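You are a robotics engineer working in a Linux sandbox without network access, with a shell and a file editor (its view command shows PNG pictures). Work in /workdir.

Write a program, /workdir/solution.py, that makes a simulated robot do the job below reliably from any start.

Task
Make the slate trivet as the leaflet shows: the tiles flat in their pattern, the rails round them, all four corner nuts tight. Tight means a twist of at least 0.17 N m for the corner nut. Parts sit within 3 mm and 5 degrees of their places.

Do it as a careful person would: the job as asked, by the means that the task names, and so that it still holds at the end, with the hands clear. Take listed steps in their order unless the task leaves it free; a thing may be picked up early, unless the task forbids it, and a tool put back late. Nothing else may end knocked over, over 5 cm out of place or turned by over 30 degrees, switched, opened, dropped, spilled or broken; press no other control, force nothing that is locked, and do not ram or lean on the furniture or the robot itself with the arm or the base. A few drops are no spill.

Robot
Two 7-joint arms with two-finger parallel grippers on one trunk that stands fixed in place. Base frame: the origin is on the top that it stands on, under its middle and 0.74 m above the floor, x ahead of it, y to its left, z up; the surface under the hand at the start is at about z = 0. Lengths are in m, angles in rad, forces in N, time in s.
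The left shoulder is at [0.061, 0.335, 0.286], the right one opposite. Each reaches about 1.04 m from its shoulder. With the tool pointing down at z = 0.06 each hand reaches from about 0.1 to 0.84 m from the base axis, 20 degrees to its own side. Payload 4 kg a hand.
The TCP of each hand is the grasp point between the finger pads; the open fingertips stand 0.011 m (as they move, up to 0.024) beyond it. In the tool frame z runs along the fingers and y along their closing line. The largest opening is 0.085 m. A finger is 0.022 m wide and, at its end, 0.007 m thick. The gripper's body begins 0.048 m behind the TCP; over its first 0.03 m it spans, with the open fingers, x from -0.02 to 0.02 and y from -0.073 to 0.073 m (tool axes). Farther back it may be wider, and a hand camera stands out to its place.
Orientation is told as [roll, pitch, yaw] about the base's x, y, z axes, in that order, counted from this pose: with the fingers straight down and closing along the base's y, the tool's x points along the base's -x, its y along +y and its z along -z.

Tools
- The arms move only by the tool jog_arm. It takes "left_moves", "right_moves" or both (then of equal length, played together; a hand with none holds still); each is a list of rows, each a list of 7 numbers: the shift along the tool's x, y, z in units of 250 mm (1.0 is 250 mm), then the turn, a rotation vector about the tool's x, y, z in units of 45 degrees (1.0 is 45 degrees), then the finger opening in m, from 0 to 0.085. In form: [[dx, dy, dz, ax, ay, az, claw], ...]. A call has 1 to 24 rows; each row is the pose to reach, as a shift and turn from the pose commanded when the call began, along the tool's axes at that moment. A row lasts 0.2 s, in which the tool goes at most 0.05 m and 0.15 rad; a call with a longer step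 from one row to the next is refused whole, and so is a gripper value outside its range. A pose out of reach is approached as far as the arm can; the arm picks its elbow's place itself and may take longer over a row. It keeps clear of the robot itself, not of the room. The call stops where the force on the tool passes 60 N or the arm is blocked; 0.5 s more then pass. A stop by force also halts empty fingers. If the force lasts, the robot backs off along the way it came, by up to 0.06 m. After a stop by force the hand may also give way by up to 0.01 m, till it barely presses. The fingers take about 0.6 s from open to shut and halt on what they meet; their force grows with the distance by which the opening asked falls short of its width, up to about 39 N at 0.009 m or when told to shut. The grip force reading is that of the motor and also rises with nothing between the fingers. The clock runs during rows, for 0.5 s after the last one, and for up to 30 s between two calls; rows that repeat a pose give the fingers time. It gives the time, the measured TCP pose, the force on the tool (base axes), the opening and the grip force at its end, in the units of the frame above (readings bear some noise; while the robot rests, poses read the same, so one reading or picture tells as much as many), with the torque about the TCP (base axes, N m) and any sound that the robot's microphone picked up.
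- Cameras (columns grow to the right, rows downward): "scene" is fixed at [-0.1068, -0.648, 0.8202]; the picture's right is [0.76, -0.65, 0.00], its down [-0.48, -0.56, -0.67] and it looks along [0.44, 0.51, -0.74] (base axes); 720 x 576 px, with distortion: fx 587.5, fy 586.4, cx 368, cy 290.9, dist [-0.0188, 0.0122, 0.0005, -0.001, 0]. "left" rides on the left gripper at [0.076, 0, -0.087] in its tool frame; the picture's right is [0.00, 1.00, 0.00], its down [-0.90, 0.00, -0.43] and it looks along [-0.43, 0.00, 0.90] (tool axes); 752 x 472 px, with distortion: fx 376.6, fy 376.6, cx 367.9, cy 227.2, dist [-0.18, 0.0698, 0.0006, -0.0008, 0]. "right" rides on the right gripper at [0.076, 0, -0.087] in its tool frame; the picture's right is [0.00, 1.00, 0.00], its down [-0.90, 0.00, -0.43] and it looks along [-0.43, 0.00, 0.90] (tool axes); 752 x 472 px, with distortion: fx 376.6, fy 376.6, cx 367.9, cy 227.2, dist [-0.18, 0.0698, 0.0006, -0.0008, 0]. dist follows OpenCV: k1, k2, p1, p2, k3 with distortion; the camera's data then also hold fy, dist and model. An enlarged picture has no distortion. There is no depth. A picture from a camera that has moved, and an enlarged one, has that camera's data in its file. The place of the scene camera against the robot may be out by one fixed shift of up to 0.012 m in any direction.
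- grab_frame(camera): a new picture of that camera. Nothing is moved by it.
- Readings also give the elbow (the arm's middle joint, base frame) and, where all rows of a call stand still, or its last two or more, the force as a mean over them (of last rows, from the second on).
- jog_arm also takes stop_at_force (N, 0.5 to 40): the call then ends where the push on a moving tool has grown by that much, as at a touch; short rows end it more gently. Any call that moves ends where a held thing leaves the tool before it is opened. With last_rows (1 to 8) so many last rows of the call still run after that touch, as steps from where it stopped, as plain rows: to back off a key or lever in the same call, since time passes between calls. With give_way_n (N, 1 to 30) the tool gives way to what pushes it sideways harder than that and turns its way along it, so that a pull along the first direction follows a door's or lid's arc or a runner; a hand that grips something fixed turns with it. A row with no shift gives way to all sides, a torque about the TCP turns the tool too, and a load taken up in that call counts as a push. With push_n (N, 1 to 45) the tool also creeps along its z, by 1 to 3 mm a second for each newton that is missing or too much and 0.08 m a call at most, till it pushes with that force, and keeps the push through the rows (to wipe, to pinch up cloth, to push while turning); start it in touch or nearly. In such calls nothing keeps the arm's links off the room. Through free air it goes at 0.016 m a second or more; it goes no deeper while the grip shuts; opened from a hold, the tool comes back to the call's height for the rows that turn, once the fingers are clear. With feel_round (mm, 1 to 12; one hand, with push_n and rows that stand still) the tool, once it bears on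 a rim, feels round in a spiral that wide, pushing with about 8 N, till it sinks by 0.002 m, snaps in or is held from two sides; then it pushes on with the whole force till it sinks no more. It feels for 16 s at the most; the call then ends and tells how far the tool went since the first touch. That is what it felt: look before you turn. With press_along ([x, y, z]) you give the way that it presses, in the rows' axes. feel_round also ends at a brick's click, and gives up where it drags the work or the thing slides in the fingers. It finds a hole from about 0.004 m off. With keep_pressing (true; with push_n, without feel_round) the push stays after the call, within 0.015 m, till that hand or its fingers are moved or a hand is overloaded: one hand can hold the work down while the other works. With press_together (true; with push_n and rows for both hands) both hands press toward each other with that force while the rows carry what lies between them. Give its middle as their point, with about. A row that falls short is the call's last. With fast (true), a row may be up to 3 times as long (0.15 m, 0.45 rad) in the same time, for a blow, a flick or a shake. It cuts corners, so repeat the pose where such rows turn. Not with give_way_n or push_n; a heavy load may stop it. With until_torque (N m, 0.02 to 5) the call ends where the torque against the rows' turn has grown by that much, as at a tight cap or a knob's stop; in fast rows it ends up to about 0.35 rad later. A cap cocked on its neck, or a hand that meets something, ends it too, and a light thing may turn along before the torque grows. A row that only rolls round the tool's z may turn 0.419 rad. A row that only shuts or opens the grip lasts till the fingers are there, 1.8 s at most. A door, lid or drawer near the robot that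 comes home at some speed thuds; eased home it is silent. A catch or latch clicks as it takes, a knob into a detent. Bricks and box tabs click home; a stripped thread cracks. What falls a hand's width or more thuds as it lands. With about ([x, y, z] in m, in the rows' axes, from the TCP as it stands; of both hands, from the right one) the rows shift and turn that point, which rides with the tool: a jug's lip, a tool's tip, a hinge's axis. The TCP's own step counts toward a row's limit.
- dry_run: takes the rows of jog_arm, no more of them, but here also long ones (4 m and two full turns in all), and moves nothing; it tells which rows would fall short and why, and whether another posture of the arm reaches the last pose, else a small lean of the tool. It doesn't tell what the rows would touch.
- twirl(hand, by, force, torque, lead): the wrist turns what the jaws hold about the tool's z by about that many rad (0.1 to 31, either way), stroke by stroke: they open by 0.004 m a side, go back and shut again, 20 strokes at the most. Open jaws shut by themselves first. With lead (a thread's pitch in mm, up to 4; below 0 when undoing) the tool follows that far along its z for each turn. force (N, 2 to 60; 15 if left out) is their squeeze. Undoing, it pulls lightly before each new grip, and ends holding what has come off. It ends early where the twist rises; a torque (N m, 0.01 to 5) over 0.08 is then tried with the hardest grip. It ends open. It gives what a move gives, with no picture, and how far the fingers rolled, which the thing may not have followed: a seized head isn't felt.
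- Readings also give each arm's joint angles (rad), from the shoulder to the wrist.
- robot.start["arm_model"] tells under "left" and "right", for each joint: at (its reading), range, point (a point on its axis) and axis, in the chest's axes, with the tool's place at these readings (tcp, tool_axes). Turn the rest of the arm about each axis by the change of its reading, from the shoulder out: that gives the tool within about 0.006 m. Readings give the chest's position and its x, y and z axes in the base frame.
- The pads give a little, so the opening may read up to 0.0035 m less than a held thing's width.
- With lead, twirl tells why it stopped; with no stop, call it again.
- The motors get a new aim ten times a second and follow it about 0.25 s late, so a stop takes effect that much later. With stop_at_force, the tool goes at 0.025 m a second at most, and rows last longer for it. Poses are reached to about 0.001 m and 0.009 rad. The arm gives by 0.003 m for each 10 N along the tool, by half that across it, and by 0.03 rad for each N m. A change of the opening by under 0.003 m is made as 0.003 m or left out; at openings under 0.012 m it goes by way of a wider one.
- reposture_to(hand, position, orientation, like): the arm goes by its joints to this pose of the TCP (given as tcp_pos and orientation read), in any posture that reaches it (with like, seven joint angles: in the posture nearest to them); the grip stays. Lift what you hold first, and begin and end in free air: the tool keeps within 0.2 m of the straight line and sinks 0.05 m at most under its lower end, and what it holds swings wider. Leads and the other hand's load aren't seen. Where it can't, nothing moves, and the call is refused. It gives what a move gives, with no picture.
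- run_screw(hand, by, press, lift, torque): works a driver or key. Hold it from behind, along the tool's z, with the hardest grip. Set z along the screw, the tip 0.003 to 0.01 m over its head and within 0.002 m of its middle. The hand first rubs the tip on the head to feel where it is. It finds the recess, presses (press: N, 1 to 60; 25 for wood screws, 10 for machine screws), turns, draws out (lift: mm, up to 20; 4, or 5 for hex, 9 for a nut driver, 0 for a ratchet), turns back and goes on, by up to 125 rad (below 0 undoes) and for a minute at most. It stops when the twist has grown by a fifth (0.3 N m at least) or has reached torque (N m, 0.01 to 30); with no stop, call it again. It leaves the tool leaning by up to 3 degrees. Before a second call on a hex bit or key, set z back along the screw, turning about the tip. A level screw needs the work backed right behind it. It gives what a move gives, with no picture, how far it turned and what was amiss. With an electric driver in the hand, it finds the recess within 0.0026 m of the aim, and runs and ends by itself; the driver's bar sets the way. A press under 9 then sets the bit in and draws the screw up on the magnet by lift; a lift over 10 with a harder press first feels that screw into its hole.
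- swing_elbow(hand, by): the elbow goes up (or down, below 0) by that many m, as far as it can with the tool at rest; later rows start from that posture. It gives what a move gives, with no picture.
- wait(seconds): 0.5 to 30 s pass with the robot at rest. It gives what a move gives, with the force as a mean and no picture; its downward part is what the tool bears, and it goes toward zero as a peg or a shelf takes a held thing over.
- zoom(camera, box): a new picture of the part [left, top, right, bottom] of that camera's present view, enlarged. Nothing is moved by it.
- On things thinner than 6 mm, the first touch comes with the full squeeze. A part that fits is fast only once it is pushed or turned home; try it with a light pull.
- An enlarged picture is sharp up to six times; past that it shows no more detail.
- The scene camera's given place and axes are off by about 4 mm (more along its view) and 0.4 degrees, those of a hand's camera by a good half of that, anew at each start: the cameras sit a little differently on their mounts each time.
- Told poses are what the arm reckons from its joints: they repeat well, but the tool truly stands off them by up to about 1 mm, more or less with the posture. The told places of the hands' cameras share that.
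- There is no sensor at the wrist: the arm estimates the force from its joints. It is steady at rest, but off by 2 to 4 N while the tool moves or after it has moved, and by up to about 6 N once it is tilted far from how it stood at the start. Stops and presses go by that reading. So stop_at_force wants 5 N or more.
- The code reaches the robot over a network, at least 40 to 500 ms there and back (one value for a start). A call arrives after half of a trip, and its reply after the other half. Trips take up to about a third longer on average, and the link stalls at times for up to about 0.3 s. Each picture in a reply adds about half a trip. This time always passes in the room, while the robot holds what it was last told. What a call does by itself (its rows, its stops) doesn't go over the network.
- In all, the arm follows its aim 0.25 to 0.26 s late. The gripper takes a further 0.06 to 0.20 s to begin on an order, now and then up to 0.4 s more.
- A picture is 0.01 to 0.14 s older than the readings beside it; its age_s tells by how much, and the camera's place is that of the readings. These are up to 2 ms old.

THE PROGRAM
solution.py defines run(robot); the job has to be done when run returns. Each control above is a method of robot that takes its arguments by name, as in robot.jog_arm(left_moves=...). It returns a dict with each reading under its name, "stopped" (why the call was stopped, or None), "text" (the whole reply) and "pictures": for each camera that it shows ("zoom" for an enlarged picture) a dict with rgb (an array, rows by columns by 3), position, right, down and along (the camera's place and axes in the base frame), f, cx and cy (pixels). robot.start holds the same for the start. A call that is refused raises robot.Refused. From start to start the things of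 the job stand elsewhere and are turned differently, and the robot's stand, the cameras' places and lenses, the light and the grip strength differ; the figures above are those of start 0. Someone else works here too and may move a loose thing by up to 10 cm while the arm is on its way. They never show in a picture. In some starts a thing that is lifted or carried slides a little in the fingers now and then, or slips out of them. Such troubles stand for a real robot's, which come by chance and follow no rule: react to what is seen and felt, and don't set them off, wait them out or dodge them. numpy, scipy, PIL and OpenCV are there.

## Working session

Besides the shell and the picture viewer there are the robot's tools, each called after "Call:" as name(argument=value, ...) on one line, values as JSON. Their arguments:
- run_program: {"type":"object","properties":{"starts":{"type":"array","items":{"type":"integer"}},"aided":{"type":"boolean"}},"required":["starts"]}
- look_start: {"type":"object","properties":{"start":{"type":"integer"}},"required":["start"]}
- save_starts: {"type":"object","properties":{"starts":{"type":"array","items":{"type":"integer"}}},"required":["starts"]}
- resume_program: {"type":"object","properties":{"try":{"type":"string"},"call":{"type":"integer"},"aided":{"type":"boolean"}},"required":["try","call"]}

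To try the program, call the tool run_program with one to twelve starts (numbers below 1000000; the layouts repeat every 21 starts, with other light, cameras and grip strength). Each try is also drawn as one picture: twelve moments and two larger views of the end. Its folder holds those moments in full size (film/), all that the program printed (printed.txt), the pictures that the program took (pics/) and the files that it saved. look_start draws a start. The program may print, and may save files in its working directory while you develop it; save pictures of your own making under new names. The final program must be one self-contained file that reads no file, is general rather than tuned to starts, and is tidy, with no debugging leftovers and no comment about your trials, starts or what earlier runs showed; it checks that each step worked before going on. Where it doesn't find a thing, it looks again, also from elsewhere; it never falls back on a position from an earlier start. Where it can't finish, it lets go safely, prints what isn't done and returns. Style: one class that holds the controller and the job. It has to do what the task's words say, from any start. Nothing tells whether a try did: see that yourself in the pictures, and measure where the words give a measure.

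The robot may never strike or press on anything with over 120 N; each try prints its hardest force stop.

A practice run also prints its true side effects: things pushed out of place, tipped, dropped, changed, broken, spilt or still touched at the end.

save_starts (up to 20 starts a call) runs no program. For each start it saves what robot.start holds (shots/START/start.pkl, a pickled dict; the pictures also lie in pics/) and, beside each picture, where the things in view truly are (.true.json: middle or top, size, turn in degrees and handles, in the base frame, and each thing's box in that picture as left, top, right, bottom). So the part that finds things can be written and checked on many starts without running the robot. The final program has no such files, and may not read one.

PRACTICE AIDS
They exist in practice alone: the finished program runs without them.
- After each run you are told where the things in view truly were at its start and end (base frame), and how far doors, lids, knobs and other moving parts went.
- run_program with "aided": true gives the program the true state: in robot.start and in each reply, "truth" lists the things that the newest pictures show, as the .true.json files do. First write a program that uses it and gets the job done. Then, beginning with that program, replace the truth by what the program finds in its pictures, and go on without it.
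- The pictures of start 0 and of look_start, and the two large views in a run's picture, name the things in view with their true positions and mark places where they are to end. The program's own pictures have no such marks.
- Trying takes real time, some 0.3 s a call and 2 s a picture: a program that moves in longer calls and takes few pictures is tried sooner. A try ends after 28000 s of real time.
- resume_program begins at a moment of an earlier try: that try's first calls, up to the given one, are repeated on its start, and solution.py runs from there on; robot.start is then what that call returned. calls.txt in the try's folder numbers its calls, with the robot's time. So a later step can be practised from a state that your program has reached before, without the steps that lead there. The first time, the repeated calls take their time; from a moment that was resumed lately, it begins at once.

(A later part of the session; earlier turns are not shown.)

```bash
cd /workdir && sed -n 400,770p src/e_job.py
```

```text
        out = []
        for arm in self.arms:
            tools = tools_at(arm, stations)
            for tool, cost in zip(tools, self.effort(arm, tools, WIDE_OPEN)):
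                if np.isfinite(cost) and np.linalg.norm(tool[:2, 3] - self.board[:2, 3]) < 0.6:
                    seen = self.shows(Item(**{**vars(arm.camera), "frame": tool @ arm.camera.frame}))
                    out.append(Item(arm=arm, tool=tool, cost=cost, seen=seen))
        return out

    def shows(self, view):
        eye = view.frame[:3, 3]
        return (in_sight(view, project(view, CELLS), 25) & (unit(eye - CELLS)[:, 2] > 0.6)
                & ~hides(placed(LEAFLET, self.leaflet), CELLS, eye))

    def odds_round(self, frame, spread):
        """How likely a part is in each cell of the table, if it lies about this far from a place."""
        odds = np.exp(-(np.linalg.norm(CELLS[:, :2] - frame[:2, 3], axis=1) / spread) ** 4) + 0.003
        return odds * (outside(placed(WALL, self.wall), CELLS) > 0.01)

    def survey(self, names, odds, most_views, height=SURVEY_HEIGHT):
        """Look over the table till all parts of these kinds are known; the odds go down where it has been searched."""
        lookouts = self.lookouts(height)
        for _ in range(min(most_views, len(lookouts))):
            if all(len(self.known(name)) >= self.wanted(name) for name in names):
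                return
            gains = [odds @ out.seen / (10 + out.cost + self.approach_cost(out.arm, out.tool)) for out in lookouts]
            best = lookouts.pop(int(np.argmax(gains * self.dice.uniform(0.9, 1, len(gains)))))
            odds[best.seen] *= 0.6
            self.travel(best.arm, best.tool, WIDE_OPEN)
            view = self.look(best.arm)
            middle = view.frame[:2, 3] + 0.12 * view.frame[:2, 2]
            self.notice(view, middle, 1.7 * height)
            block_balls(view, self.stand)
            if len(names) == 1 and len(self.known(names[0])) < self.wanted(names[0]):
                self.find_stray(view, names[0], middle, height)
            odds[self.shows(view)] *= 0.4

    # ------------------------------------------------------------ getting to know the place

    def find_room(self):
        """Find the board, the leaflet and the wall."""
        pictures = self.robot.start["pictures"]
        views = [self.view_of(pictures[arm.hand], arm) for arm in self.arms] + [self.view_of(pictures["scene"])]
        for attempt in range(4):
            for view in views:
                block_balls(view, self.stand)
            self.board = find_board(views)
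            self.leaflet = None if self.board is None else find_leaflet(views, self.board)
            if self.leaflet is not None:
                break
            if attempt == 3:
                raise RuntimeError("the board and its leaflet can't be found")
            for arm in self.arms:
                self.move(arm, raised(self.tool(arm), 0.02) @ pose(yaw=0.7 * np.sign(self.station(arm)[ROLL])))
                views.append(self.look(arm))
        for view in views:
            block_out(view, placed(LEAFLET, self.leaflet).corners, 4)
        self.wall = find_wall(views, self.leaflet)
        if self.wall is None:
            self.wall = self.leaflet @ pose(y=STAND_DEPTH)
        self.furniture = furniture(self.leaflet, self.wall, self.shoulders)
        self.table_points += list(carry(self.board, BOARD.body.corners)[:, :2])

    def calibrate(self, arm):
        """Find how a hand's camera truly sits, from the lines on the board seen from several sides."""
        tools = np.array([[pose(*self.board[:2, 3], z, yaw) @ pose(x=0.15 * z) @ TOOL_DOWN for z in (0.1, 0.17)]
                          for yaw in np.arange(0, TURN, TURN / 24)])
        costs, rolls = self.effort(arm, tools, WIDE_OPEN).max(1), stations_of(arm, tools[:, 0])[:, ROLL]
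        order = [k for k in np.argsort(-rolls * np.sign(self.station(arm)[ROLL])) if costs[k] < costs.min() + 3]
        if not order:
            raise RuntimeError(f"the {arm.hand} hand can't get over the board")
        seen = []
        for count, k in enumerate(np.linspace(0, len(order) - 1, 4).round().astype(int)):
            self.travel(arm, tools[order[k], 1 - count % 2], WIDE_OPEN)
            view = self.look(arm)
            result = fit(view, BOARD, levelled(self.board, BOARD_HEIGHT), (0.005, 0.005, 0.003, 0.01, 0.01, 0.02))
            self.board_in_doubt = result.share < 0.5
            if self.board_in_doubt:
                raise RuntimeError("the board isn't where it was")
            result.good &= result.edges[:, 13] == LINE
            seen.append((view, result))
        spread, start = np.r_[np.repeat([0.003, 0.004], 3), 0.01, 0.01, 0.05], levelled(self.board, BOARD_HEIGHT)

        def misfit(change):
            for view, _ in seen:
                view.frame = camera_and_tool(arm, view.told)[0] @ screw(change[:6])
            board = start @ pose(change[6], change[7], 0, change[8])
            return np.concatenate([misses(view, result, board) for view, result in seen] + [change / spread])

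        solution = least_squares(misfit, np.zeros(9), x_scale=spread, loss="soft_l1")
        if np.percentile(np.abs(misfit(solution.x)), 90) > 1.0:
            raise RuntimeError(f"the views of the {arm.hand} camera disagree")
        arm.mount, self.board = screw(solution.x[:6]), start @ pose(*solution.x[6:8], 0, solution.x[8])
        for view, _ in seen:
            self.notice(view, self.board[:2, 3], 0.3)
        return [view for view, _ in seen]

    def overlook(self, height):
        """Take a hand to where its camera sees all of the board."""
        arm = next((arm for arm in self.arms if arm.load), None)
        tools = np.array([pose(*self.board[:2, 3], height, heading(self.board) + yaw) @ pose(x=0.02) @ TOOL_DOWN
                          for yaw in np.add.outer((-np.pi / 2, np.pi / 2), np.linspace(-3, 3, 7) * height).ravel()])
        arm, index = self.easiest([arm] if arm else self.arms, tools[None], WIDE_OPEN, 3)
        self.travel(arm, tools[index], None if arm.load else WIDE_OPEN)
        return arm

    def find_board_again(self):
        """Look for the board round where it was, from well above."""
        arm = self.overlook(0.24)
        view = self.look(arm)
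        plan = chart(view, BOARD_HEIGHT, self.board[:2, 3], 0.32, 0.004)
        evidence = np.where(plan.seen, 1 - likeness("table", plan.tones), 0.5)
        guesses = [raised(guess, BOARD_HEIGHT) for guess in best_places(plan, evidence, BOARD, np.pi, 0.014, 0.25)[:3]]
        guesses = [nearest_turn("long rail", guess, self.board) for guess in guesses] + [levelled(self.board, BOARD_HEIGHT)]
        self.locate_board(view, self.load_solids(arm), guesses)

    # ------------------------------------------------------------ planning

    def easiest(self, arms, tools, opening, whim=0.0):
        """The arm, and the index along the stack's second axis, for which all tool poses along its first are easiest."""
        costs = np.array([self.effort(arm, tools, opening).max(0) + self.approach_cost(arm, tools[0]) for arm in arms])
        if not np.isfinite(costs.min()):
            raise RuntimeError("no hand can get there")
        k, index = np.unravel_index((costs + whim * self.dice.random(costs.shape)).argmin(), costs.shape)
        return arms[k], index

    def handling(self, arm, name, frames, ways):
        """The effort of holding a part at each of these poses in each way and turn, and the tool's poses."""
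        tools = np.array(frames)[:, None, None] @ ways
        return self.effort(arm, np.stack([tools, raised(tools, LOOK_HEIGHT)]), KINDS[name].width + 0.016).max(0), tools

    def finger_room(self, part, grip):
        """How far each finger can stand off a part on the way down to it; 0 if they don't fit."""
        others, tool, width = self.clutter(part) + [TABLE], part.frame @ grip, KINDS[part.name].width
        return next((room for room in (0.008, 0.005, 0.003) if gaps(
            finger_solids(tool, width + 2 * room) + finger_solids(tool, width), others)[0] > 0.0018), 0)

    def landing(self, seat, grip):
        """Where, in board axes, to set a part down for a seat; None if there is no room.

        A tile lands where the fingers have room, and from where it can be slid to its seat.
        """
        if not seat.name.endswith("tile"):
            return seat.frame
        others = [placed(solid, inverse(self.board)) for solid in self.clutter()]
        tile = body(seat.name, raised(seat.frame, 0.002))
        solids, best = [tile] + finger_solids(seat.frame @ grip, KINDS[seat.name].width + 0.007), np.zeros(3)
        for reach, step in ((0.052, 0.002), (0.002, 0.0002)):
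            shifts = best + level_grid(reach, step)
            shifts = shifts[outside(prism(BOARD.outline, -1, 1), seat.frame[:3, 3] + shifts) < -0.018]
            room = gaps(solids, others, shifts)
            shifts, room = shifts[room > -0.0008], room[room > -0.0008]
            free = free_ways(tile, others, shifts) if len(shifts) else []
            if not np.any(free):
                return None
            choice = np.argmax(np.minimum(room, 0.0025) - 0.015 * np.linalg.norm(shifts, axis=1) - ~free)
            best = shifts[choice]
        return pose(*best) @ seat.frame if room[choice] > 0.0003 else None

    def spots(self, name, seats):
        """Free places on the table, each with the effort of taking a part from there to a seat."""
        points = self.dice.uniform((0.1, -0.7, 0), (0.8, 0.7, 0), (500, 3))
        points = points[Delaunay(self.table_points).find_simplex(points[:, :2]) >= 0]
        others, frames = self.clutter() + self.furniture[:2], []
        for yaw in self.dice.uniform(0, TURN, 8):
            free = points[gaps([body(name, pose(yaw=yaw))], others, points) > 0.03]
            frames += [pose(*point, yaw) for point in self.dice.permutation(free)[:10]]
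        frames = [frame for frame in frames if self.clearance(load_balls(name, inverse(frame))) > 0.03]
        if not frames:
            raise RuntimeError("there is no free place on the table")
        ways, onward = ways_to_hold(name, KINDS[name].tilt), np.inf
        for arm in self.arms:
            taking = self.handling(arm, name, frames, ways)[0].min(2)
            giving = self.handling(arm, name, [self.board @ seat.frame for seat in seats], ways)[0].min((0, 2))
            onward = np.minimum(onward, (taking + giving).min(1))
        return frames, onward

    def plan_pick(self, parts, seats, by_way_of_table=False):
        """The arm, part and grip with which a part gets most easily to a seat, or to a free place; None if none does."""
        name, options = parts[0].name, []
        ways = ways_to_hold(name, 0.8 if by_way_of_table else KINDS[name].tilt)
        if any(askew(part.frame) or (name.endswith("rail") and self.on_board(part)) for part in parts):
            ways = raised(ways, 0.003)
        targets, onward = self.spots(name, seats) if by_way_of_table else ([self.board @ seat.frame for seat in seats], [0])
        for arm in self.arms:
            taking, starts = self.handling(arm, name, [part.frame for part in parts], ways)
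            if np.isfinite(taking).any():
                giving, ends = self.handling(arm, name, targets, ways)
                between = way_length(stations_of(arm, starts)[:, None, :, :, None], stations_of(arm, ends)[:, :, None])
                costs = ((taking + self.approach_cost(arm, starts))[:, None, :, :, None] + between
                         + (giving + np.reshape(onward, (-1, 1, 1)))[:, :, None])
                options += [(costs[index], arm, index) for index in zip(*np.nonzero(np.isfinite(costs)))]
        rooms, landings, plans = {}, {}, []
        for cost, arm, (part, target, way, first, second) in sorted(options, key=lambda option: option[0]):
            if plans and cost > min(plan.cost for plan in plans):
                break
            if (part, way, first) not in rooms:
                rooms[part, way, first] = self.finger_room(parts[part], ways[way, first])
            if rooms[part, way, first] and (target, way, second) not in landings:
                landings[target, way, second] = by_way_of_table or self.landing(seats[target], ways[way, second]) is not None
            if rooms[part, way, first] and landings[target, way, second]:
                plans.append(Item(cost=cost + 800 * (0.008 - rooms[part, way, first]), arm=arm, part=parts[part],
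                                  grip=ways[way, first], relay=by_way_of_table))
        return min(plans, key=lambda plan: plan.cost, default=None)

    def better_place(self, part, seats):
        """The shift that makes a part easier to take: away from what crowds it, and into easy reach."""
        shifts, others, name = level_grid(0.12, 0.008), self.clutter(part) + self.furniture[:2], part.name
        shifts = shifts[free_ways(body(name, raised(part.frame, 0.002)), others, shifts) & (np.abs(shifts).max(1) > 0.01)]
        places = part.frame[:3, 3] + shifts
        if self.on_board(part):
            usable = outside(prism(BOARD.outline, -1, 1), carry(inverse(self.board), places)) < -0.018
        else:
            usable = Delaunay([*self.table_points, *circle(*part.frame[:2, 3], 0.03, 6)]).find_simplex(places[:, :2]) >= 0
        if not usable.any():
            raise RuntimeError(f"the {name} is hemmed in")
        chosen = self.dice.permutation(np.flatnonzero(usable))[:80]
        shifts, places, ways = shifts[chosen], places[chosen], ways_to_hold(name, 0.5)
        crowding = np.mean([(0.008 - gaps(finger_solids(part.frame @ grip, KINDS[name].width), others, shifts)).clip(0)
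                            for grip in ways_to_hold(name, 0).reshape(-1, 4, 4)], 0)
        awkward = np.min([self.handling(arm, name, [pose(*shift) @ part.frame for shift in shifts], ways)[0]
                          for arm in self.arms], (0, 2, 3))
        spots, onward = self.spots(name, seats)
        remote = cdist(places, np.array(spots)[onward <= onward.min() + 5, :3, 3]).min(1)
        cost = 10 * crowding + np.where(awkward < 25, 0.004 * awkward, 0.1 + remote) + 0.1 * np.linalg.norm(shifts, axis=1)
        for shift in shifts[np.argsort(cost)[:20]]:
            with suppress(RuntimeError):
                self.plan_touch(part, shift)
                return shift
        raise RuntimeError(f"the {name} can be neither taken nor slid")

    def plan_touch(self, part, shift, touches=None):
        """The arm, its pose for dragging a part by the top, and its pose for looking at the part, both in part axes."""
        sort, yaws = KINDS[part.name], heading(self.tool(self.active)) + np.arange(0, TURN, TURN / 24)
        points = np.array([[pose(*carry(part.frame, (x, y, sort.shape.top)), yaw)]
                           for x, y in touches or sort.touches for yaw in yaws])
        for cramped in (False, True):
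            tilts = (0, 0.12, -0.12, 0.3, -0.3, 0.5, -0.5, 0.7, -0.7, 0.85, 1.0, 1.15) if cramped else (0, 0.3, -0.4, 0.6)
            tips = np.array([pose(0.006 * np.sign(tilt) * cramped) @ tilted(tilt)
                             @ pose(FINGER_HALF * np.sign(tilt), 0, -tip_length(DRAG_OPENING)) for tilt in tilts])
            tools = (points @ tips).reshape(-1, 4, 4)
            lookouts = tools @ pose(z=-0.07) if cramped else (points @ pose(0.035, 0, 0.04) @ tips).reshape(-1, 4, 4)
            options = np.array([tools, lookouts, pose(*shift / 2) @ tools, pose(*shift) @ tools, pose(*shift) @ lookouts])
            with suppress(RuntimeError):
                arm, index = self.easiest(self.arms, options, DRAG_OPENING)
                return arm, *(inverse(part.frame) @ options[:2, index])
        raise RuntimeError(f"no hand can touch the {part.name}")

    # ------------------------------------------------------------ handling parts

    def find_near(self, arm, part, guesses=()):
        """Look at a loose part from close by, and at what lies round it; tells whether it is where it was."""
        view, before = self.look(arm), part.frame
        if self.on_board(part):
            self.locate_board(view, [body(part.name, part.frame)])
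        else:
            self.notice(view, before[:2, 3], 0.12)
        if not any(part is other for other in self.loose):
            return False
        if not self.spot(view, part, guesses):
            self.forget(part)
            self.lost = part
            raise RuntimeError(f"the {part.name} isn't where it was")
        return np.abs(shortfall(part.frame, before) / np.repeat([0.012, 0.15], 3)).max() < 1

    def pick(self, plan):
        arm, part, width = plan.arm, plan.part, KINDS[plan.part.name].width
        part.reaches += 1
        self.travel(arm, part.frame @ raised(plan.grip, LOOK_HEIGHT), width + 0.03)
        room = self.find_near(arm, part) and self.finger_room(part, plan.grip)
        if not room:
            return
        goal, arm.claw = part.frame @ plan.grip, min(WIDE_OPEN, width + 2 * room)
        self.settle(arm, part.frame @ raised(plan.grip, 0.022), room / 4, [(0, width / 2, 0), (0, -width / 2, 0)])
        if self.lower(arm, goal[2, 3], line=part.frame[:3, 2]) and self.tool(arm)[2, 3] > goal[2, 3] + 0.003:
            raise RuntimeError(f"the fingers met something on the way down to the {part.name}")
        grip = inverse(part.frame) @ self.tool(arm)
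        self.set_claw(arm, 0)
        if not -0.004 < self.read(arm, "opening") - width < 0.0025:
            if self.read(arm, "opening") < width / 3:
                self.dismiss(part)
            self.set_claw(arm, width + 2 * room)
            raise RuntimeError(f"the fingers did not close on the {part.name} as they should")
        grip = plan.grip @ pose(*(inverse(plan.grip) @ grip)[:3, 3] * (1, 0, 1))
        arm.load = Item(name=part.name, grip=grip, relay=plan.relay, tries=0)
        self.table_points.append(part.frame[:2, 3])
        self.forget(part)

    def load_solids(self, arm):
        return [body(arm.load.name, self.tool(arm) @ inverse(arm.load.grip))] if arm.load else []

    def check_load(self, arm, view):
        """Measure how a held part sits in the fingers: it may have slid."""
        load, tool = arm.load, self.tool(arm)
        model, spin = joined([(KINDS[load.name].shape, inverse(load.grip))]), float(KINDS[load.name].period > 0)
        snug = (0.0015, 0.0006, 0.001, 0.002, 0.006, 0.005 * spin)
        results = [fit(view, model, tool, snug)]
        # A rail matches along its sides wherever it has slid to.
        if results[0].share < 0.88 or load.name.endswith("rail"):
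            for reach, slid in [(0.006, 0), (0.012, 0)] + [(0.003, 0.006 * k) for k in range(-4, 5)]:
                rough = fit(view, model, tool @ pose(x=slid), (reach, 0.0007, 0.7 * reach, 0.004, 15 * reach, 0.01 * spin))
                results.append(fit(view, model, rough.frame, snug))
        best = max(results, key=lambda result: (result.support - 0.35) * result.seen
                   - 100 * np.linalg.norm((result.frame - tool)[:3, 3]))
        if best.share < 0.6:
            raise RuntimeError(f"it can't be seen how the {load.name} sits in the fingers")
        load.grip = load.grip @ inverse(best.frame) @ tool

    def release(self, arm, frame, guesses=()):
        """Let go of a part, lift the hand and look where the part has come to lie."""
        part = loose_part(arm.load.name, frame)
        arm.load, self.inspected = None, False
        self.loose.append(part)
        self.set_claw(arm, self.read(arm, "opening") + 0.007)
        self.lift(arm, LOOK_HEIGHT)
        self.find_near(arm, part, guesses)

    def deliver(self, arm, due):
        """Take a held part to a seat if it is due and that can be done, or else to a free place on the table."""
        load, sort, seats = arm.load, KINDS[arm.load.name], self.free_seats(arm.load.name)
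        load.tries += 1
        ways = np.array([[pose(yaw=turn) @ load.grip for turn in np.arange(0, TURN - 0.01, sort.period or TURN / 10)]])
        if due and not load.relay and load.tries <= 4:
            costs, tools = self.handling(arm, load.name, [self.board @ seat.frame for seat in seats], ways)
            costs = (costs + self.approach_cost(arm, tools))[:, 0]
            for index in np.argsort(costs, axis=None)[:np.isfinite(costs).sum()]:
                seat, turn = np.unravel_index(index, costs.shape)
                target = self.landing(seats[seat], ways[0, turn])
                if target is not None:
                    load.grip = ways[0, turn]
                    return self.lay(arm, seats[seat], target)
        frames, onward = self.spots(load.name, seats)
        costs, tools = self.handling(arm, load.name, frames, ways)
        costs = (costs + self.approach_cost(arm, tools))[:, 0] + np.minimum(onward, 100)[:, None]
        if not np.isfinite(costs.min()):
            raise RuntimeError(f"there is no place to put the {load.name} down")
        spot, turn = np.unravel_index(costs.argmin(), costs.shape)
        load.grip = ways[0, turn]
        return self.put_down(arm, frames[spot])

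    def put_down(self, arm, frame):
        goal = frame @ arm.load.grip
        self.travel(arm, raised(goal, LOOK_HEIGHT))
        self.notice(self.look(arm), frame[:2, 3], 0.15)
        if gaps([body(arm.load.name, frame)], self.clutter())[0] < 0.02:
            raise RuntimeError("the place on the table isn't free")
        self.move(arm, raised(goal, 0.03))
        if not self.lower(arm, goal[2, 3] - 0.009, 7):
            raise RuntimeError("the table isn't felt where it should be")
        self.release(arm, frame)

    def lay(self, arm, seat, target):
        """Set a held part down on the board."""
        load, sort, tile = arm.load, KINDS[seat.name], seat.name.endswith("tile")
        if seat.name == "short rail" and seat.failures > 1:
            seat.failures = 0
            for other in self.laid_at_end(seat, "black tile", "grey tile"):
                self.reopen(other)
            raise RuntimeError("the end tiles may be in the short rail's way")
        self.travel(arm, raised(self.board @ target, TRAVEL_HEIGHT + 0.002 - BOARD_HEIGHT - target[2, 3]) @ load.grip)
        view = self.look(arm)
        self.check_load(arm, view)
        self.locate_board(view, self.load_solids(arm))
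        target = self.landing(seat, load.grip)
        if target is None:
            raise RuntimeError(f"there is no room to set the {seat.name} down")
        dither = self.dice.normal(size=3) * (0.0005, 0.0005, 0.003) * (load.tries > 1)
        goal = self.board @ target @ pose(dither[0], dither[1], 0, dither[2]) @ load.grip
        clear = (RAIL_HEIGHT if tile else STUD_HEIGHT) + 0.005 - target[2, 3]
        points = load_balls(seat.name, load.grip)[:, :3]
        self.settle(arm, raised(goal, clear), 0.0005 if sort.period else 0.00035, points if sort.period else [points.mean(0)])
```

```bash
cd /workdir && sed -n 770,1124p src/e_job.py
```

```text
        self.settle(arm, raised(goal, clear), 0.0005 if sort.period else 0.00035, points if sort.period else [points.mean(0)])
        self.lower(arm, goal[2, 3] + sort.release - 0.002 * (seat.name == "nut"), 8 if sort.period else 6)
        if seat.name == "nut" and 0.003 < self.tool(arm)[2, 3] - goal[2, 3] - sort.release < 0.011:
            self.jog(arm, [[0, 0, 0, 0, 0, 0, arm.claw]] * 2, push_n=8, feel_round=2)
        short = self.tool(arm)[2, 3] - goal[2, 3] - sort.release
        if short > 0.003:
            self.move(arm, raised(goal, clear))
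            seat.failures, self.inspected = seat.failures + 1, False
            raise RuntimeError(f"the {seat.name} stopped {1000 * short:.0f} mm above its place")
        self.release(arm, self.board @ target, [] if tile else [raised(self.board @ target, sort.release)])

    def laid_at_end(self, seat, *names):
        """The laid parts of these kinds at the same end of the board as a seat."""
        return [other for other in self.laid_parts() if other.name in names and other.frame[0, 3] * seat.frame[0, 3] > 0]

    def reopen(self, seat):
        """Count a laid part as loose again."""
        self.loose.append(loose_part(seat.name, self.board @ seat.laid))
        seat.laid, seat.done = None, False
        return self.loose[-1]

    def look_closely(self, part):
        try:
            arm, _, lookout = self.plan_touch(part, np.zeros(3))
        except RuntimeError:
            self.dismiss(part)
            raise
        self.travel(arm, part.frame @ lookout, DRAG_OPENING)
        return self.find_near(arm, part)

    def shove(self, arm, path, goal):
        """Go along a level path against a light load, and make up for what the arm yields."""
        self.inspected = False
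        self.play(arm, path)
        for _ in range(2):
            missing = shortfall(self.tool(arm), goal)[:2]
            if np.hypot(*missing) > 0.0006:
                self.move(arm, pose(*missing) @ arm.aim)

    def feel_top(self, arm, touch, force):
        """Come down on a part with the fingertips: how much higher its top is than that pose expects."""
        self.travel(arm, raised(touch, 0.01), DRAG_OPENING)
        return self.tool(arm)[2, 3] - touch[2, 3] if self.lower(arm, touch[2, 3] - 0.008 - force / 3000, force) else -np.inf

    def rub(self, arm, depth, shifts):
        """Press the fingertips on what they touch, move them by each of these shifts in turn, and lift them."""
        path = [pose(*shift) @ raised(arm.aim, -depth) for shift in np.repeat([np.zeros(3), *shifts], 2, 0)]
        self.play(arm, path + [raised(path[-1], depth + 0.01)])

    def press_home(self, part, seat):
        """Feel whether a rail has gone all the way down its studs; if not, press on its middle and rock it."""
        home = self.board @ levelled(inverse(self.board) @ part.frame, seat.frame[2, 3])
        arm, touch, lookout = self.plan_touch(loose_part(part.name, home), np.zeros(3), [(0, 0)])
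        along, outward = 0.002 * home[:3, 0], 0.002 * unit(self.board[:3, :3] @ seat.frame[:3, 3])
        height = self.feel_top(arm, home @ touch, 12)
        for depth in (0.005, 0.008, 0.011):
            if height > 0.001:
                self.rub(arm, depth, [along, -along, outward])
                height = self.feel_top(arm, home @ touch, 12)
        if part.name == "long rail":
            # The short rails need the room that the play on the studs gives.
            self.rub(arm, 0.003, [outward])
        part.frame, part.pressed = raised(home, height if height > 0.0015 else 0), True
        seat.failures += height > 0.0015
        self.play(arm, [raised(arm.aim, 0.02)] + self.line(raised(arm.aim, 0.02), part.frame @ lookout))
        self.find_near(arm, part)

    def drag(self, part, shift):
        """Slide a part by pressing the fingertips on its top."""
        arm, touch, lookout = self.plan_touch(part, shift)
        part.slides += 1
        height = self.feel_top(arm, part.frame @ touch, 6)
        if abs(height) > 0.004:
            self.lift(arm, 0.04)
            if height < 0:
                self.dismiss(part)
            self.find_near(arm, part)
            raise RuntimeError(f"the top of the {part.name} isn't felt where it should be")
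        start = raised(arm.aim, -PRESS_DEPTH)
        self.shove(arm, [start] + self.line(start, pose(*shift) @ start, 0.008), pose(*shift) @ self.tool(arm))
        before, part.frame = part.frame, pose(*shift) @ part.frame
        above = raised(arm.aim, 0.025)
        self.play(arm, [above] + self.line(above, part.frame @ lookout))
        self.find_near(arm, part, [pose(*share * shift) @ before for share in (0.75, 0.5, 0.25, 0)])

    def push_home(self, part, seat):
        """Push an end tile in by its outer side, with both fingers, so that it comes to lie square."""
        outward = self.board @ pose(yaw=np.pi * (seat.frame[0, 3] < 0))
        corners = carry(inverse(outward) @ part.frame, END.body.corners)
        x, y = np.abs(seat.frame[0, 3]), seat.frame[1, 3] * np.sign(seat.frame[0, 3])
        first = pose(corners[:, 0].max() + FINGER_HALF + 0.004, corners[:, 1].mean(), 0.004)
        last = pose(x + END_HALF_X + FINGER_HALF - 0.0003 * min(part.slides + 1, 4), y + 0.0007 * (y > 0), 0.004)
        tips = TOOL_DOWN @ pose(z=-tip_length(PUSH_OPENING))
        options = np.array([[outward @ place @ tips for place in (first @ turn, last @ turn, pose(x, y, 0.06) @ turn @ pose(0.035))]
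                            for turn in (pose(), pose(yaw=np.pi))]).swapaxes(0, 1)
        arm, index = self.easiest(self.arms, options, PUSH_OPENING)
        start, goal, lookout = options[:, index]
        part.slides += 1
        self.travel(arm, raised(start, RAIL_HEIGHT + 0.002), PUSH_OPENING)
        if self.lower(arm, start[2, 3]) and self.tool(arm)[2, 3] > start[2, 3] + 0.003:
            raise RuntimeError(f"the fingers met something on the way down beside the {part.name}")
        self.shove(arm, self.line(arm.aim, goal, 0.005), goal)
        before, part.frame = part.frame, nearest_turn(part.name, self.board @ seat.frame, part.frame)
        clear = pose(*0.004 * outward[:2, 0]) @ arm.aim
        self.play(arm, [clear, raised(clear, 0.03)] + self.line(raised(clear, 0.03), lookout))
        self.find_near(arm, part, [before])

    def misplacement(self, part, seat):
        """The shifts and turns, in board axes, that a part lacks to its seat."""
        return shortfall(nearest_turn(part.name, inverse(self.board) @ part.frame, seat.frame), seat.frame)

    def needs_squaring(self, part, seat):
        """Whether an end tile has to be pushed home, which can be done till the short rail is laid."""
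        if KINDS[part.name] is not END_KIND or self.laid_at_end(seat, "short rail") or part.slides > 4:
            return False
        jut = np.abs(carry(inverse(self.board) @ part.frame, END.body.corners)[:, 0]).max() - FIELD_X
        return not part.slides or jut > 0.00015 * part.slides - 0.0006 or abs(self.misplacement(part, seat)[5]) > 0.04

    def accept(self, part, seat, within):
        """Count a part as laid if it is this near to its seat; tells whether it is."""
        missing, local = self.misplacement(part, seat), nearest_turn(part.name, inverse(self.board) @ part.frame, seat.frame)
        if np.hypot(*missing[:2]) > within or abs(missing[5]) > 0.06 or self.needs_squaring(part, seat):
            return False
        seat.laid, seat.done = levelled(local, seat.frame[2, 3]), part.name != "nut"
        self.forget(part)
        return True

    def bring_to_seat(self, part, seat):
        """Count a part as laid, or slide or press it toward its seat; tells whether any of that could be done."""
        missing, tile = self.misplacement(part, seat), part.name.endswith("tile")
        distance, height = np.hypot(*missing[:2]), -missing[2]
        if part.name.endswith("rail") and not part.pressed and distance < 0.004 and height < 0.01:
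            self.press_home(part, seat)
            return True
        if (not -0.0015 < height < 0.0015 + THREAD_LENGTH * (part.name == "nut") or askew(part.frame)
                or abs(missing[5]) > (0.1 if KINDS[part.name] is END_KIND else 0.06)):
            return False
        if self.accept(part, seat, min(0.0009 + 0.0003 * part.slides, 0.0019) if tile else 0.0025):
            self.say(f"{part.name} laid, {1000 * distance:.1f} mm and {np.degrees(abs(missing[5])):.1f} degrees off")
            return True
        shift = (self.board[:3, :3] @ missing[:3]) * (1, 1, 0)
        course = body(part.name, raised(self.board @ seat.frame, 0.002))
        if not tile or part.slides > 7 or distance > 0.07:
            return False
        if distance > 0.004 and not free_ways(course, self.clutter(part), -0.85 * shift[None])[0]:
            return False
        if self.needs_squaring(part, seat) and abs(missing[1]) < 0.002 + 0.3 * abs(missing[0]):
            self.push_home(part, seat)
        else:
            self.drag(part, shift)
        return True

    def inspect(self):
        """Look at the whole assembly from above; tiles that don't seem to be on their seats have to be seen to again."""
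        view = self.look(self.overlook(0.14))
        self.locate_board(view)
        for seat in self.laid_parts():
            if seat.name.endswith("tile") and seat.rounds < 3:
                part = self.reopen(seat)
                part.slides = 3
                if not (self.spot(view, part) and self.accept(part, seat, 0.0022)):
                    self.say(f"the {seat.name} needs a closer look")
                    seat.rounds, part.distance = seat.rounds + 1, np.inf
        self.inspected = True

    def stroke_range(self, seat):
        """The arm, and the rolls between which it can turn a nut without coming near anything."""
        options, middle = [], (self.board @ seat.frame)[:3, 3] + (0, 0, NUT_COLLAR + tip_length(KINDS["nut"].width))
        for arm in self.arms:
            stations = np.tile(stations_of(arm, pose(*middle) @ TOOL_DOWN), (27, 1))
            stations[:, ROLL] = np.linspace(-2.6, 2.6, 27)
            tools = tools_at(arm, stations)
            costs = self.effort(arm, np.stack([tools, raised(tools, 0.04)]), 0.036).max(0)
            for low, high in itertools.combinations(range(27), 2):
                if 4 <= high - low <= 20:
                    cost = costs[low:high + 1].max() + 150 / (high - low) + 5 * (arm is not self.active)
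                    options.append((cost, arm, stations[high], 0.2 * (high - low)))
        cost, arm, station, span = min(options, key=lambda option: option[0])
        if not np.isfinite(cost):
            raise RuntimeError("no hand can turn this nut")
        return arm, station, span

    def nut_height(self, arm, seat):
        """Look at a nut on its stud: where the stud is, and how far the nut stands above the rail."""
        view = self.look(arm)
        self.locate_board(view, [body("nut", raised(self.board @ seat.frame, rise)) for rise in (0, THREAD_LENGTH)])
        results = [fit(view, NUT, raised(self.board @ seat.frame, rise), (0.0003, 0.0003, 0.002, 0, 0, 0)) for rise in (0, 0.003, 0.006)]
        best = max(results, key=lambda result: result.share)
        if best.share < 0.5:
            seat.laid, self.lost = None, Item(name="nut", frame=self.board @ seat.frame)
            raise RuntimeError("the nut isn't on its stud")
        return best.frame[:3, 3], (inverse(self.board @ seat.frame) @ best.frame)[2, 3]

    def stroke(self, arm, start, span):
        """The turns along a stroke from a station, and the balls that the arm then covers: its elbow swings along."""
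        turns = np.linspace(0, span, 21)
        path = [tools_at(arm, start) @ pose(yaw=turn) for turn in turns]
        return turns, arm_balls(arm, follow(arm, self.read(arm, "joint angles"), path), self.cover(arm))

    def twirl(self, arm, start, span, torque):
        """Turn a nut by one stroke from a station; tells how far that could go and whether the twist rose to this torque."""
        self.play(arm, tools_at(arm, np.vstack([leg(arm, self.station(arm), start), start])))
        turns, balls = self.stroke(arm, start, span)
        by = turns[np.logical_and.accumulate(self.clearance(balls, self.balls(self.other(arm))) > -0.004)].max(initial=0)
        if by < 0.6:
            arm.mishaps.append(start)
            raise RuntimeError(f"the {arm.hand} arm has no room to turn the nut")
        stopped = self.call("twirl", hand=arm.hand, by=float(by), torque=torque, force=40, lead=1000 * THREAD_PITCH)["stopped"]
        self.reckon(arm)
        if self.read(arm, "opening") < KINDS["nut"].width:
            raise RuntimeError("the fingers lost the nut")
        return by, "torque asked" in str(stopped)

    def tighten(self, seat):
        """Run a nut down its stud, then tighten it by torque."""
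        arm, start, span = self.stroke_range(seat)
        tool = tools_at(arm, start)
        self.travel(arm, raised(tool, 0.04), KINDS["nut"].width + 0.011)
        self.make_way(self.other(arm), self.stroke(arm, start, span)[1].reshape(-1, 4))
        tool[:2, 3] = self.nut_height(arm, seat)[0][:2]
        self.settle(arm, raised(tool, 0.02), 0.0005, [(0, 0, 0.02)])
        if self.lower(arm, tool[2, 3]) and self.tool(arm)[2, 3] > tool[2, 3] + 0.003:
            raise RuntimeError("the fingers met something on the way down to the nut")
        start, left, felt = stations_of(arm, tool), 1.5 * THREAD_LENGTH / THREAD_PITCH * TURN, False
        while left > 0 and not felt:
            by, snug = self.twirl(arm, start, span, SNUG_TORQUE)
            left -= by
            # A weak grip slips before the firm torque is reached; the snug one then confirms that the nut stands.
            felt = snug and any(self.twirl(arm, start, 0.8, torque)[1] for torque in (FIRM_TORQUE, SNUG_TORQUE))
        self.lift(arm, 0.04)
        height = self.nut_height(arm, seat)[1]
        seat.rounds += 1
        seat.done = (felt or seat.rounds > 1) and height < THREAD_LENGTH / 2
        if not seat.done:
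            raise RuntimeError(f"the nut isn't tight yet ({1000 * height:.1f} mm above the rail)")
        self.say("nut tight" if felt else "nut as tight as the hardest grip gets it")

    # ------------------------------------------------------------ the job

    def advance(self):
        """Do the next thing that the leaflet asks for."""
        seats = next(filter(None, ([seat for seat in step if not seat.done] for step in self.steps)), [])
        name = seats[0].name if seats else None
        if self.board_in_doubt:
            return self.find_board_again()
        for arm in self.arms:
            if arm.load:
                return self.deliver(arm, arm.load.name == name)
        if self.lost:
            lost, self.lost = self.lost, None
            return self.survey([lost.name], self.odds_round(lost.frame, 0.15), 4, 0.2)
        for seat in seats:
            if seat.laid is not None:
                return self.tighten(seat)
        parts = list(filter(self.on_board, self.known(name)))
        if (name in ("short rail", None) or any(seat.failures > 1 for seat in seats)) and not parts and not self.inspected:
            return self.inspect()
        for part in parts:
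            if part.distance == np.inf:
                return self.look_closely(part)
        for part, seat in sorted(itertools.product(parts, seats), key=lambda pair: np.hypot(*self.misplacement(*pair)[:2])):
            if self.bring_to_seat(part, seat):
                return None
        if not self.known(name):
            self.odds **= 0.7
            self.survey([name], self.odds, 10)
            if not self.known(name):
                raise RuntimeError(f"no {name} can be found")
        parts = parts or self.known(name)
        plan = self.plan_pick(parts, seats) or self.plan_pick(parts, seats, True)
        if plan and plan.part.reaches < 4 and plan.cost < 45 + 10 * plan.part.slides:
            return self.pick(plan)
        part = plan.part if plan else parts[self.dice.integers(len(parts))]
        part.reaches, part.pressed = 0, False
        return self.look_closely(part) and self.drag(part, self.better_place(part, seats))

    def progress(self):
        """How many parts are done, and one more once all of them have been inspected."""
        done = [seat.done for seat in self.seats]
        return sum(done) + (all(done) and self.inspected)

    def take_stock(self):
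        """After a mishap: lift the hands clear, and open those that hold nothing."""
        self.call("wait", seconds=0.5)
        for arm in self.arms:
            if not arm.load and self.read(arm, "grip_force") > 5:
                self.set_claw(arm, self.read(arm, "opening") + 0.008)
            rise = TRAVEL_HEIGHT - lowest(self.balls(arm))
            if rise > 0.005:
                self.lift(arm, rise)
            self.straighten(arm, 0.55 if arm.load else 0.35)

    def persist(self, action, finished=lambda: True, most_mishaps=12):
        """Repeat an action till it has got somewhere, taking stock after each mishap."""
        mishaps, shaken = 0, False
        for _ in range(60):
            try:
                if shaken:
                    shaken = False
                    self.take_stock()
                action()
                if finished():
                    return
            except (RuntimeError, self.robot.Refused) as mishap:
                self.say(mishap)
                mishaps, shaken = mishaps + 1, True
                if mishaps > most_mishaps:
                    break
        raise RuntimeError("too much has gone wrong with this step")

    def prepare(self):
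        """Calibrate the cameras, make sure of the leaflet's place and find the parts."""
        views = {}

        def next_camera():
            if self.board_in_doubt:
                self.find_board_again()
            arm = next(arm for arm in self.arms if arm.hand not in views)
            views[arm.hand] = self.calibrate(arm)

        self.persist(next_camera, lambda: len(views) == len(self.arms))
        leaflet, support = fit_together(sum(views.values(), []), PAGE, self.leaflet, (0.005, 0.002, 0.004, 0.008, 0.02, 0.01),
                                        PAGE_MOUNTING)
        self.leaflet = leaflet if support > 40 else self.leaflet
        self.furniture = furniture(self.leaflet, self.wall, self.shoulders)
        self.odds = self.odds_round(self.board, 0.55)
        self.persist(lambda: self.survey(list(KINDS), self.odds, 8))

    def finish(self):
        """Leave the hands empty and clear of the work."""
        self.take_stock()
        for arm in self.arms:
            if arm.load:
                self.deliver(arm, False)
            if lowest(self.balls(arm)) < 0.12:
                self.lift(arm, 0.07)

    def work(self):
        try:
            self.find_room()
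            self.prepare()
            while (reached := self.progress()) <= len(self.seats):
                self.persist(self.advance, lambda: self.progress() > reached)
        except (RuntimeError, self.robot.Refused) as reason:
            self.say(f"giving up: {reason}")
        try:
            self.finish()
        except (RuntimeError, self.robot.Refused) as reason:
            self.say(f"the hands could not be cleared: {reason}")
        undone = [seat.name for seat in self.seats if not seat.done]
        self.say(f"not done: {', '.join(undone)}" if undone else "the trivet is finished")


def run(robot):
    TrivetMaker(robot).work()
```

```bash
cd /workdir && cat src/d_arm.py && cat tmp/rp.py && cat tmp/devrun.py
```

```text
# ---------------------------------------------------------------- the arms
#
# A station tells a tool's pose as its arm sees it: bearing and distance of the wrist from the shoulder, height of
# the TCP, roll (0 with the camera on the far side), lean outward and lean sideways.

BEARING, REACH, HEIGHT, ROLL, OUTWARD, SIDEWAYS = range(6)
EASY_POSTURE = np.array([0, 0.55, 0, 1.6, 0, np.pi - 2.15, 0])
JOINT_MARGINS = np.array([[0.1, 1.4, 0.1, 0.25, 0.1, 0.1, 0.1], [0.1, 0.65, 0.1, 0.02, 0.1, 0.1, 0.1]])


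def tool_pose(readings, hand):
    turn = Rotation.from_euler("xyz", readings[f"{hand}_orientation"]).as_matrix()
    return stacked(turn, np.array(readings[f"{hand}_tcp_pos"], float)) @ TOOL_DOWN


def told_pose(tool):
    """Position and orientation of a tool in the robot's terms."""
    return tool[:3, 3].tolist(), Rotation.from_matrix((tool @ TOOL_DOWN)[:3, :3]).as_euler("xyz").tolist()


def make_arm(hand, start):
    """An arm's joints, its state, and its camera in tool axes."""
    model, chest = start["arm_model"][hand], np.array(start["chest position"], float)
    axes, points, tool = unit(np.array(model["axis"])), np.array(model["point"]), pose(*model["tcp"])
    tool[:3, :3] = Rotation.from_matrix(np.transpose(model["tool_axes"])).as_matrix()
    camera, aim = make_camera(start["pictures"][hand]), tool_pose(start, hand)
    camera.frame = inverse(aim) @ camera.frame
    block_fingers(camera, np.eye(4), WIDE_OPEN)
    arm = Item(hand=hand, chest=chest, axes=axes, points=points, zero=np.array(model["at"]), tool=tool,
               limits=np.transpose(model["range"]) + JOINT_MARGINS * [[1], [-1]], sign=np.sign(axes[0, 2]),
               shoulder=chest + (*points[0, :2], points[1, 2]), aim=aim, claw=WIDE_OPEN, load=None, mishaps=[],
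               camera=camera, mount=np.eye(4), tint=None, pairs=[], offsets=None)
    compare_camera(arm, aim, aim @ camera.frame)
    return arm


def compare_camera(arm, tool, told):
    """Fit how the told poses of a hand's camera and tool differ: by an offset in camera axes and one in base axes."""
    arm.pairs.append(np.c_[told[:3, :3], np.diag([1, 1, 0]), shortfall(tool @ arm.camera.frame, told).reshape(2, 3).T])
    rates, differences = np.hsplit(np.vstack(arm.pairs), [6])
    arm.offsets = np.linalg.solve(rates.T @ rates + 0.03 * np.eye(6), rates.T @ differences)


def camera_and_tool(arm, told):
    """Where a hand's camera and tool are by the camera's told pose, which is steadier than the readings."""
    shift, turn = arm.offsets[3:].T
    frame = stacked(Rotation.from_rotvec(-turn).as_matrix() @ told[:3, :3], told[:3, 3] - shift)
    return frame @ arm.mount, frame @ inverse(arm.camera.frame @ screw(arm.offsets[:3].T.ravel()))


def kinematics(arm, angles):
    """For stacks of joint angles: a point on each joint's axis, the axes, and the tool's pose."""
    turn, shift, points, axes = np.tile(np.eye(3), (*angles.shape[:-1], 1, 1)), arm.chest, [], []
    for axis, point, by in zip(arm.axes, arm.points, np.moveaxis(angles - arm.zero, -1, 0)[..., None, None]):
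        points.append(turn @ point + shift)
        axes.append(turn @ axis)
        cross = np.array([[0, -axis[2], axis[1]], [axis[2], 0, -axis[0]], [-axis[1], axis[0], 0]])
        turn = turn @ (np.eye(3) + np.sin(by) * cross + (1 - np.cos(by)) * (cross @ cross))
        shift = points[-1] - turn @ point
    return np.stack(points, -2), np.stack(axes, -2), stacked(turn, shift) @ arm.tool


def stacked(turns, shifts):
    frames = np.tile(np.eye(4), (*shifts.shape[:-1], 1, 1))
    frames[..., :3, :3], frames[..., :3, 3] = turns, shifts
    return frames


def shortfall(tools, goals):
    """The shifts and (small) turns that are missing from tools to goals."""
    turns = np.cross(tools[..., :3, :3], goals[..., :3, :3], axis=-2).sum(-1) / 2
    return np.concatenate([goals[..., :3, 3] - tools[..., :3, 3], turns], -1)


def follow(arm, angles, path):
    """The joint angles along a path of tool poses: the arm moves its joints as little as it can."""
    out = []
    for goals in path:
        for _ in range(2):
            points, axes, tools = kinematics(arm, angles)
            rates = np.concatenate([np.cross(axes, tools[..., None, :3, 3] - points), axes], -1)
            pull = np.linalg.solve(rates.swapaxes(-1, -2) @ rates + 1e-5 * np.eye(6), shortfall(tools, goals)[..., None])
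            angles = angles + np.clip((rates @ pull)[..., 0], -0.5, 0.5)
        out.append(angles)
    return np.array(out)


def reaches(arm, angles, goals, spare=0.0):
    """Whether these joint angles reach the goals and keep this far within their limits."""
    missed = np.abs(shortfall(kinematics(arm, angles)[2], goals)).max(-1)
    return (missed < 0.003) & ((angles > arm.limits[0] + spare) & (angles < arm.limits[1] - spare)).all(-1)


def about_vertical(angles):
    return Rotation.from_rotvec(np.outer(angles, UP))


def tools_at(arm, stations):
    bearing, reach, height, roll, outward, sideways = stations.reshape(-1, 6).T
    lean = Rotation.from_rotvec(np.c_[sideways, -outward, 0 * roll])
    turns = (about_vertical(bearing) * lean * about_vertical(np.pi + roll)).as_matrix() @ TOOL_DOWN[:3, :3]
    wrists = arm.shoulder[:2] + reach[:, None] * np.c_[np.cos(bearing), np.sin(bearing)]
    return stacked(turns, np.c_[wrists + HAND_LENGTH * turns[:, :2, 2], height]).reshape(*stations.shape[:-1], 4, 4)


def stations_of(arm, tools):
    flat = tools.reshape(-1, 4, 4)
    wrists = flat[:, :3, 3] - HAND_LENGTH * flat[:, :3, 2] - arm.shoulder
    bearing = np.arctan2(wrists[:, 1], wrists[:, 0])
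    local = about_vertical(-bearing).as_matrix() @ flat[:, :3, :3]
    lean = unit(np.cross(DOWN, local[:, :, 2])) * np.arccos(np.clip(-local[:, 2:, 2], -1, 1))
    upright = Rotation.from_rotvec(-lean).as_matrix() @ local
    return np.c_[bearing, np.hypot(*wrists[:, :2].T), flat[:, 2, 3], np.arctan2(upright[:, 1, 0], upright[:, 0, 0]),
                 -lean[:, 1], lean[:, 0]].reshape(*tools.shape[:-2], 6)


def postures(arm, stations):
    """The joint angles with which an arm, its elbow up at first, arrives at these stations."""
    angles = EASY_POSTURE + np.outer(stations[:, BEARING], np.eye(7)[0] * arm.sign)
    steps = np.linspace(stations_of(arm, kinematics(arm, angles)[2]), stations, 8)[[1, 2, 3, 4, 5, 6, 7, 7]]
    return follow(arm, angles, tools_at(arm, steps))[-1]


def leg(arm, start, end):
    """The stations, a row apart, on the straight way from one station to another."""
    probe = tools_at(arm, np.linspace(start, end, 25))
    steps = shortfall(probe[:-1], probe[1:])
    rows = 24 * max(np.linalg.norm(steps[:, :3], axis=1).max() / ROW_SHIFT,
                    np.linalg.norm(steps[:, 3:], axis=1).max() / ROW_TURN)
    return np.linspace(start, end, int(np.ceil(rows - 0.01)) + 1)[1:]


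def way_length(starts, ends):
    """About how many seconds the tool takes between stations."""
    return np.abs((ends - starts) * (2.5, 5, 5, 1.5, 1.5, 1.5)).max(-1)


def beads(a, b, count, radius):
    """Balls (x, y, z, radius) strung from a to b; a and b may be stacks of points."""
    a, b = np.asarray(a, float)[..., None, :], np.asarray(b, float)[..., None, :]
    centres = a + (b - a) * np.linspace(0, 1, count)[:, None]
    return np.concatenate([centres, np.full((*centres.shape[:-1], 1), radius)], -1)


def hand_balls(opening):
    """Balls that cover a gripper and its camera, in tool axes."""
    tip, side = tip_length(opening), opening / 2
    pairs = [(0.006, side + 0.004, tip - 0.005, 0.006), (-0.006, side + 0.004, tip - 0.005, 0.006),
             (0, side + 0.006, tip - 0.022, 0.012), (0, side + 0.016, tip - 0.052, 0.018),
             (0, 0.044 + 0.25 * side, -0.066, 0.020), (0, 0.02, -0.07, 0.026),
             (0.082, 0.014, -0.098, 0.02), (0.082, 0.036, -0.098, 0.018), (0.055, 0.028, -0.15, 0.024)]
    single = [(0, 0, -0.1, 0.044), (-0.036, 0, -0.1, 0.018)] + [(0, 0, -z, 0.048) for z in (0.14, 0.18, 0.22, 0.26)]
    return np.array(single + [(x, sign * y, z, radius) for x, y, z, radius in pairs for sign in (1, -1)])


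def load_balls(name, grip):
    """Balls along the outline of a held part, in tool axes."""
    model = KINDS[name].shape
    ring = np.c_[model.outline, np.full(len(model.outline), model.top / 2)][::1 if KINDS[name].period else 6]
    points = np.vstack([np.linspace(a, b, 1 + int(np.linalg.norm(b - a) / 0.03), endpoint=False)
                        for a, b in zip(ring, np.roll(ring, -1, 0))])
    return np.c_[carry(inverse(grip), points), np.full(len(points), model.top / 2)]


def arm_balls(arm, angles, local):
    """Balls that cover an arm at stacks of joint angles, together with balls given in tool axes."""
    points, _, tools = kinematics(arm, angles)
    centres = local[:, :3] @ tools[..., :3, :3].swapaxes(-1, -2) + tools[..., None, :3, 3]
    hand = np.concatenate([centres, np.broadcast_to(local[:, 3:], (*centres.shape[:-1], 1))], -1)
    shoulder, elbow, wrist = np.moveaxis(points[..., [1, 3, 5], :], -2, 0)
    return np.concatenate([beads(shoulder, elbow, 8, 0.058)[..., 3:, :], beads(elbow, wrist, 7, 0.054)[..., 1:, :], hand], -2)


def stand_balls(shoulders):
    """Balls that cover the columns of the arms and the mast between them."""
    columns = [beads(shoulder * (1, 1, 0), shoulder, 8, 0.054) for shoulder in shoulders]
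    bracket = [beads((0.057, 0.012 * side, 0.09), (-0.11, 0.02 * side, 0.09), 10, 0.018) for side in (1, -1)]
    mast = [beads((0, 0, 0.005), (0, 0, 0.045), 3, 0.051), beads((0.015, 0, 0.12), (-0.17, 0, 0.85), 22, 0.03)]
    return np.vstack(columns + bracket + mast)


def furniture(leaflet, wall, shoulders):
    """The leaflet, the wall, and the room for a shelf along the wall wherever no arm stands close to it."""
    close = [x for x, y, _ in carry(inverse(wall), shoulders) if y > -0.25]
    spans = [(-3, min(close) - 0.55), (max(close) + 0.55, 3)] if close else [(-3, 3)]
    shelves = [prism(rectangle(*span, -SHELF_DEPTH, 0), SHELF_HEIGHT, 3) for span in spans]
    return [placed(LEAFLET, leaflet)] + [placed(solid, wall) for solid in [WALL, *shelves]]


def ball_gaps(balls, others):
    """How far each ball of a stack is from the nearest of the other balls."""
    nearest = (cdist(balls[..., :3].reshape(-1, 3), others[:, :3]) - others[:, 3]).min(1)
    return nearest.reshape(balls.shape[:-1]) - balls[..., 3]


def lowest(balls):
    return (balls[..., 2] - balls[..., 3]).min(-1)
exec(open('/workdir/tmp/dev.py').read())
exec(compile(open(SRC+'/e_job.py').read(),'e_job.py','exec'))
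def rundir(r): return glob.glob(f'/workdir/runs/{int(r):03d}_*' if str(r).isdigit() else '/workdir/runs/%03d_start%s'%(int(r.split('_')[0]),r.split('_')[1]))[0]
def replies(r):
    out={};last={};f=open(rundir(r)+'/replies.pkl','rb')
    while True:
        try: c,k,a,d=pickle.load(f);last={**last,**d};out[c]=(k,a,last)
        except EOFError: break
    pics=[p for p in sorted(glob.glob(rundir(r)+'/pics/*.png'),key=lambda p:int(os.path.basename(p).split('_')[0])) if not os.path.basename(p).startswith('000')]
    grabs=[(c,cam) for c in out for cam in out[c][2]['pictures']]
    for (c,cam),p in zip(grabs[::-1],pics[::-1]): out[c][2]['pictures'][cam]['file']=p
    return out
def withpics(d):
    d=dict(d);d['pictures']={c:{**p,'rgb':np.array(Image.open(p['file']).convert('RGB'))} for c,p in d['pictures'].items()};return d
def listing(R,a,b):
    for c in range(a,b+1):
        if c not in R: continue
        k,arg,d=R[c];h=arg.get('hand') or arg.get('camera') or ('left' if 'left_moves' in arg else 'right');h=h if h in HANDS else 'left'
        rows=arg.get(h+'_moves',[]);o={x:y for x,y in arg.items() if 'moves' not in x and x not in('hand','camera','like','position','orientation')}
        print(c,'%.1f'%d['clock'],k[:4],h[0],len(rows),o or '',show(tool_of(d,h)@TOOL_DOWN),'op %.4f gf %.0f'%(d[h+'_opening'],d[h+'_grip_force']),'F',np.round(d[h+'_ft_force'],1),'Tz %.2f'%d[h+'_torque'][2],d['stopped'] or '',[os.path.basename(p.get('file','')) for p in d['pictures'].values()] or '')
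class Dev(TrivetMaker): pass
import __main__
__main__.Dev=Dev
class Replay:
    class Refused(Exception): pass
    class Diverged(BaseException): pass
    def __init__(s,R,count,strict=True): s.R=R;s.count=count;s.strict=strict
    def __getattr__(s,k):
        def f(**a):
            s.count+=1
            if s.count not in s.R or s.R[s.count][0]!=k: raise s.Diverged(s.count)
            return withpics(s.R[s.count][2])
        return f
def state(r,c,cls=None):
    cs=sorted(int(os.path.basename(p)[:-4]) for p in glob.glob(rundir(r)+'/state/*.pkl'));c=max(x for x in cs if x<=c)
    j=(cls or Dev).__new__(cls or Dev);vars(j).update(pickle.load(open(rundir(r)+f'/state/{c}.pkl','rb')));return j
def replay(r,c,R=None,cls=None):
    j=state(r,c,cls);j.robot=Replay(R or replies(r),j.count);return j
def step(j):
    try: j.advance()
    except RuntimeError as e: print('mishap',e)
    except Replay.Diverged as e: print('diverged at',e)
FITS=[]
_fit=fit
def fit(view,model,frame,slack,blockers=()):
    r=_fit(view,model,frame,slack,blockers);FITS.append((view,model,r,frame));return r
if __name__=='__main__' and len(sys.argv)==4 and sys.argv[0].endswith('rp.py'): listing(replies(sys.argv[1]),int(sys.argv[2]),int(sys.argv[3]))
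import pickle, os, json, time, traceback


class Dev(TrivetMaker):
    count = 0
    log = None

    def call(self, control, **arguments):
        self.count += 1
        reply = super().call(control, **arguments)
        slim = {k: v for k, v in reply.items() if k != "pictures"}
        slim["pictures"] = {c: {k: v for k, v in p.items() if k != "rgb"} for c, p in reply.get("pictures", {}).items()}
        with open("replies.pkl", "ab") as f:
            pickle.dump((self.count, control, arguments, slim), f)
        return reply

    def say(self, text):
        super().say(f"[{self.count}] {text}")

    def checkpoint(self):
        state = {k: v for k, v in vars(self).items() if k not in ("robot", "find_room", "prepare")}
        state["readings"] = {k: v for k, v in self.readings.items() if k not in ("pictures", "truth")}
        os.makedirs("state", exist_ok=True)
        pickle.dump(state, open(f"state/{self.count}.pkl", "wb"))

    def advance(self):
        self.checkpoint()
        return super().advance()


def run(robot):
    if "arm_model" in robot.start and robot.start["clock"] < 0.01:
        return Dev(robot).work()
    job = Dev.__new__(Dev)
    vars(job).update(pickle.load(open(open("/workdir/tmp/resume.txt").read().strip(), "rb")))
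    job.robot = robot
    job.readings.update(robot.start)
    job.find_room = job.prepare = lambda: None
    job.work()
```

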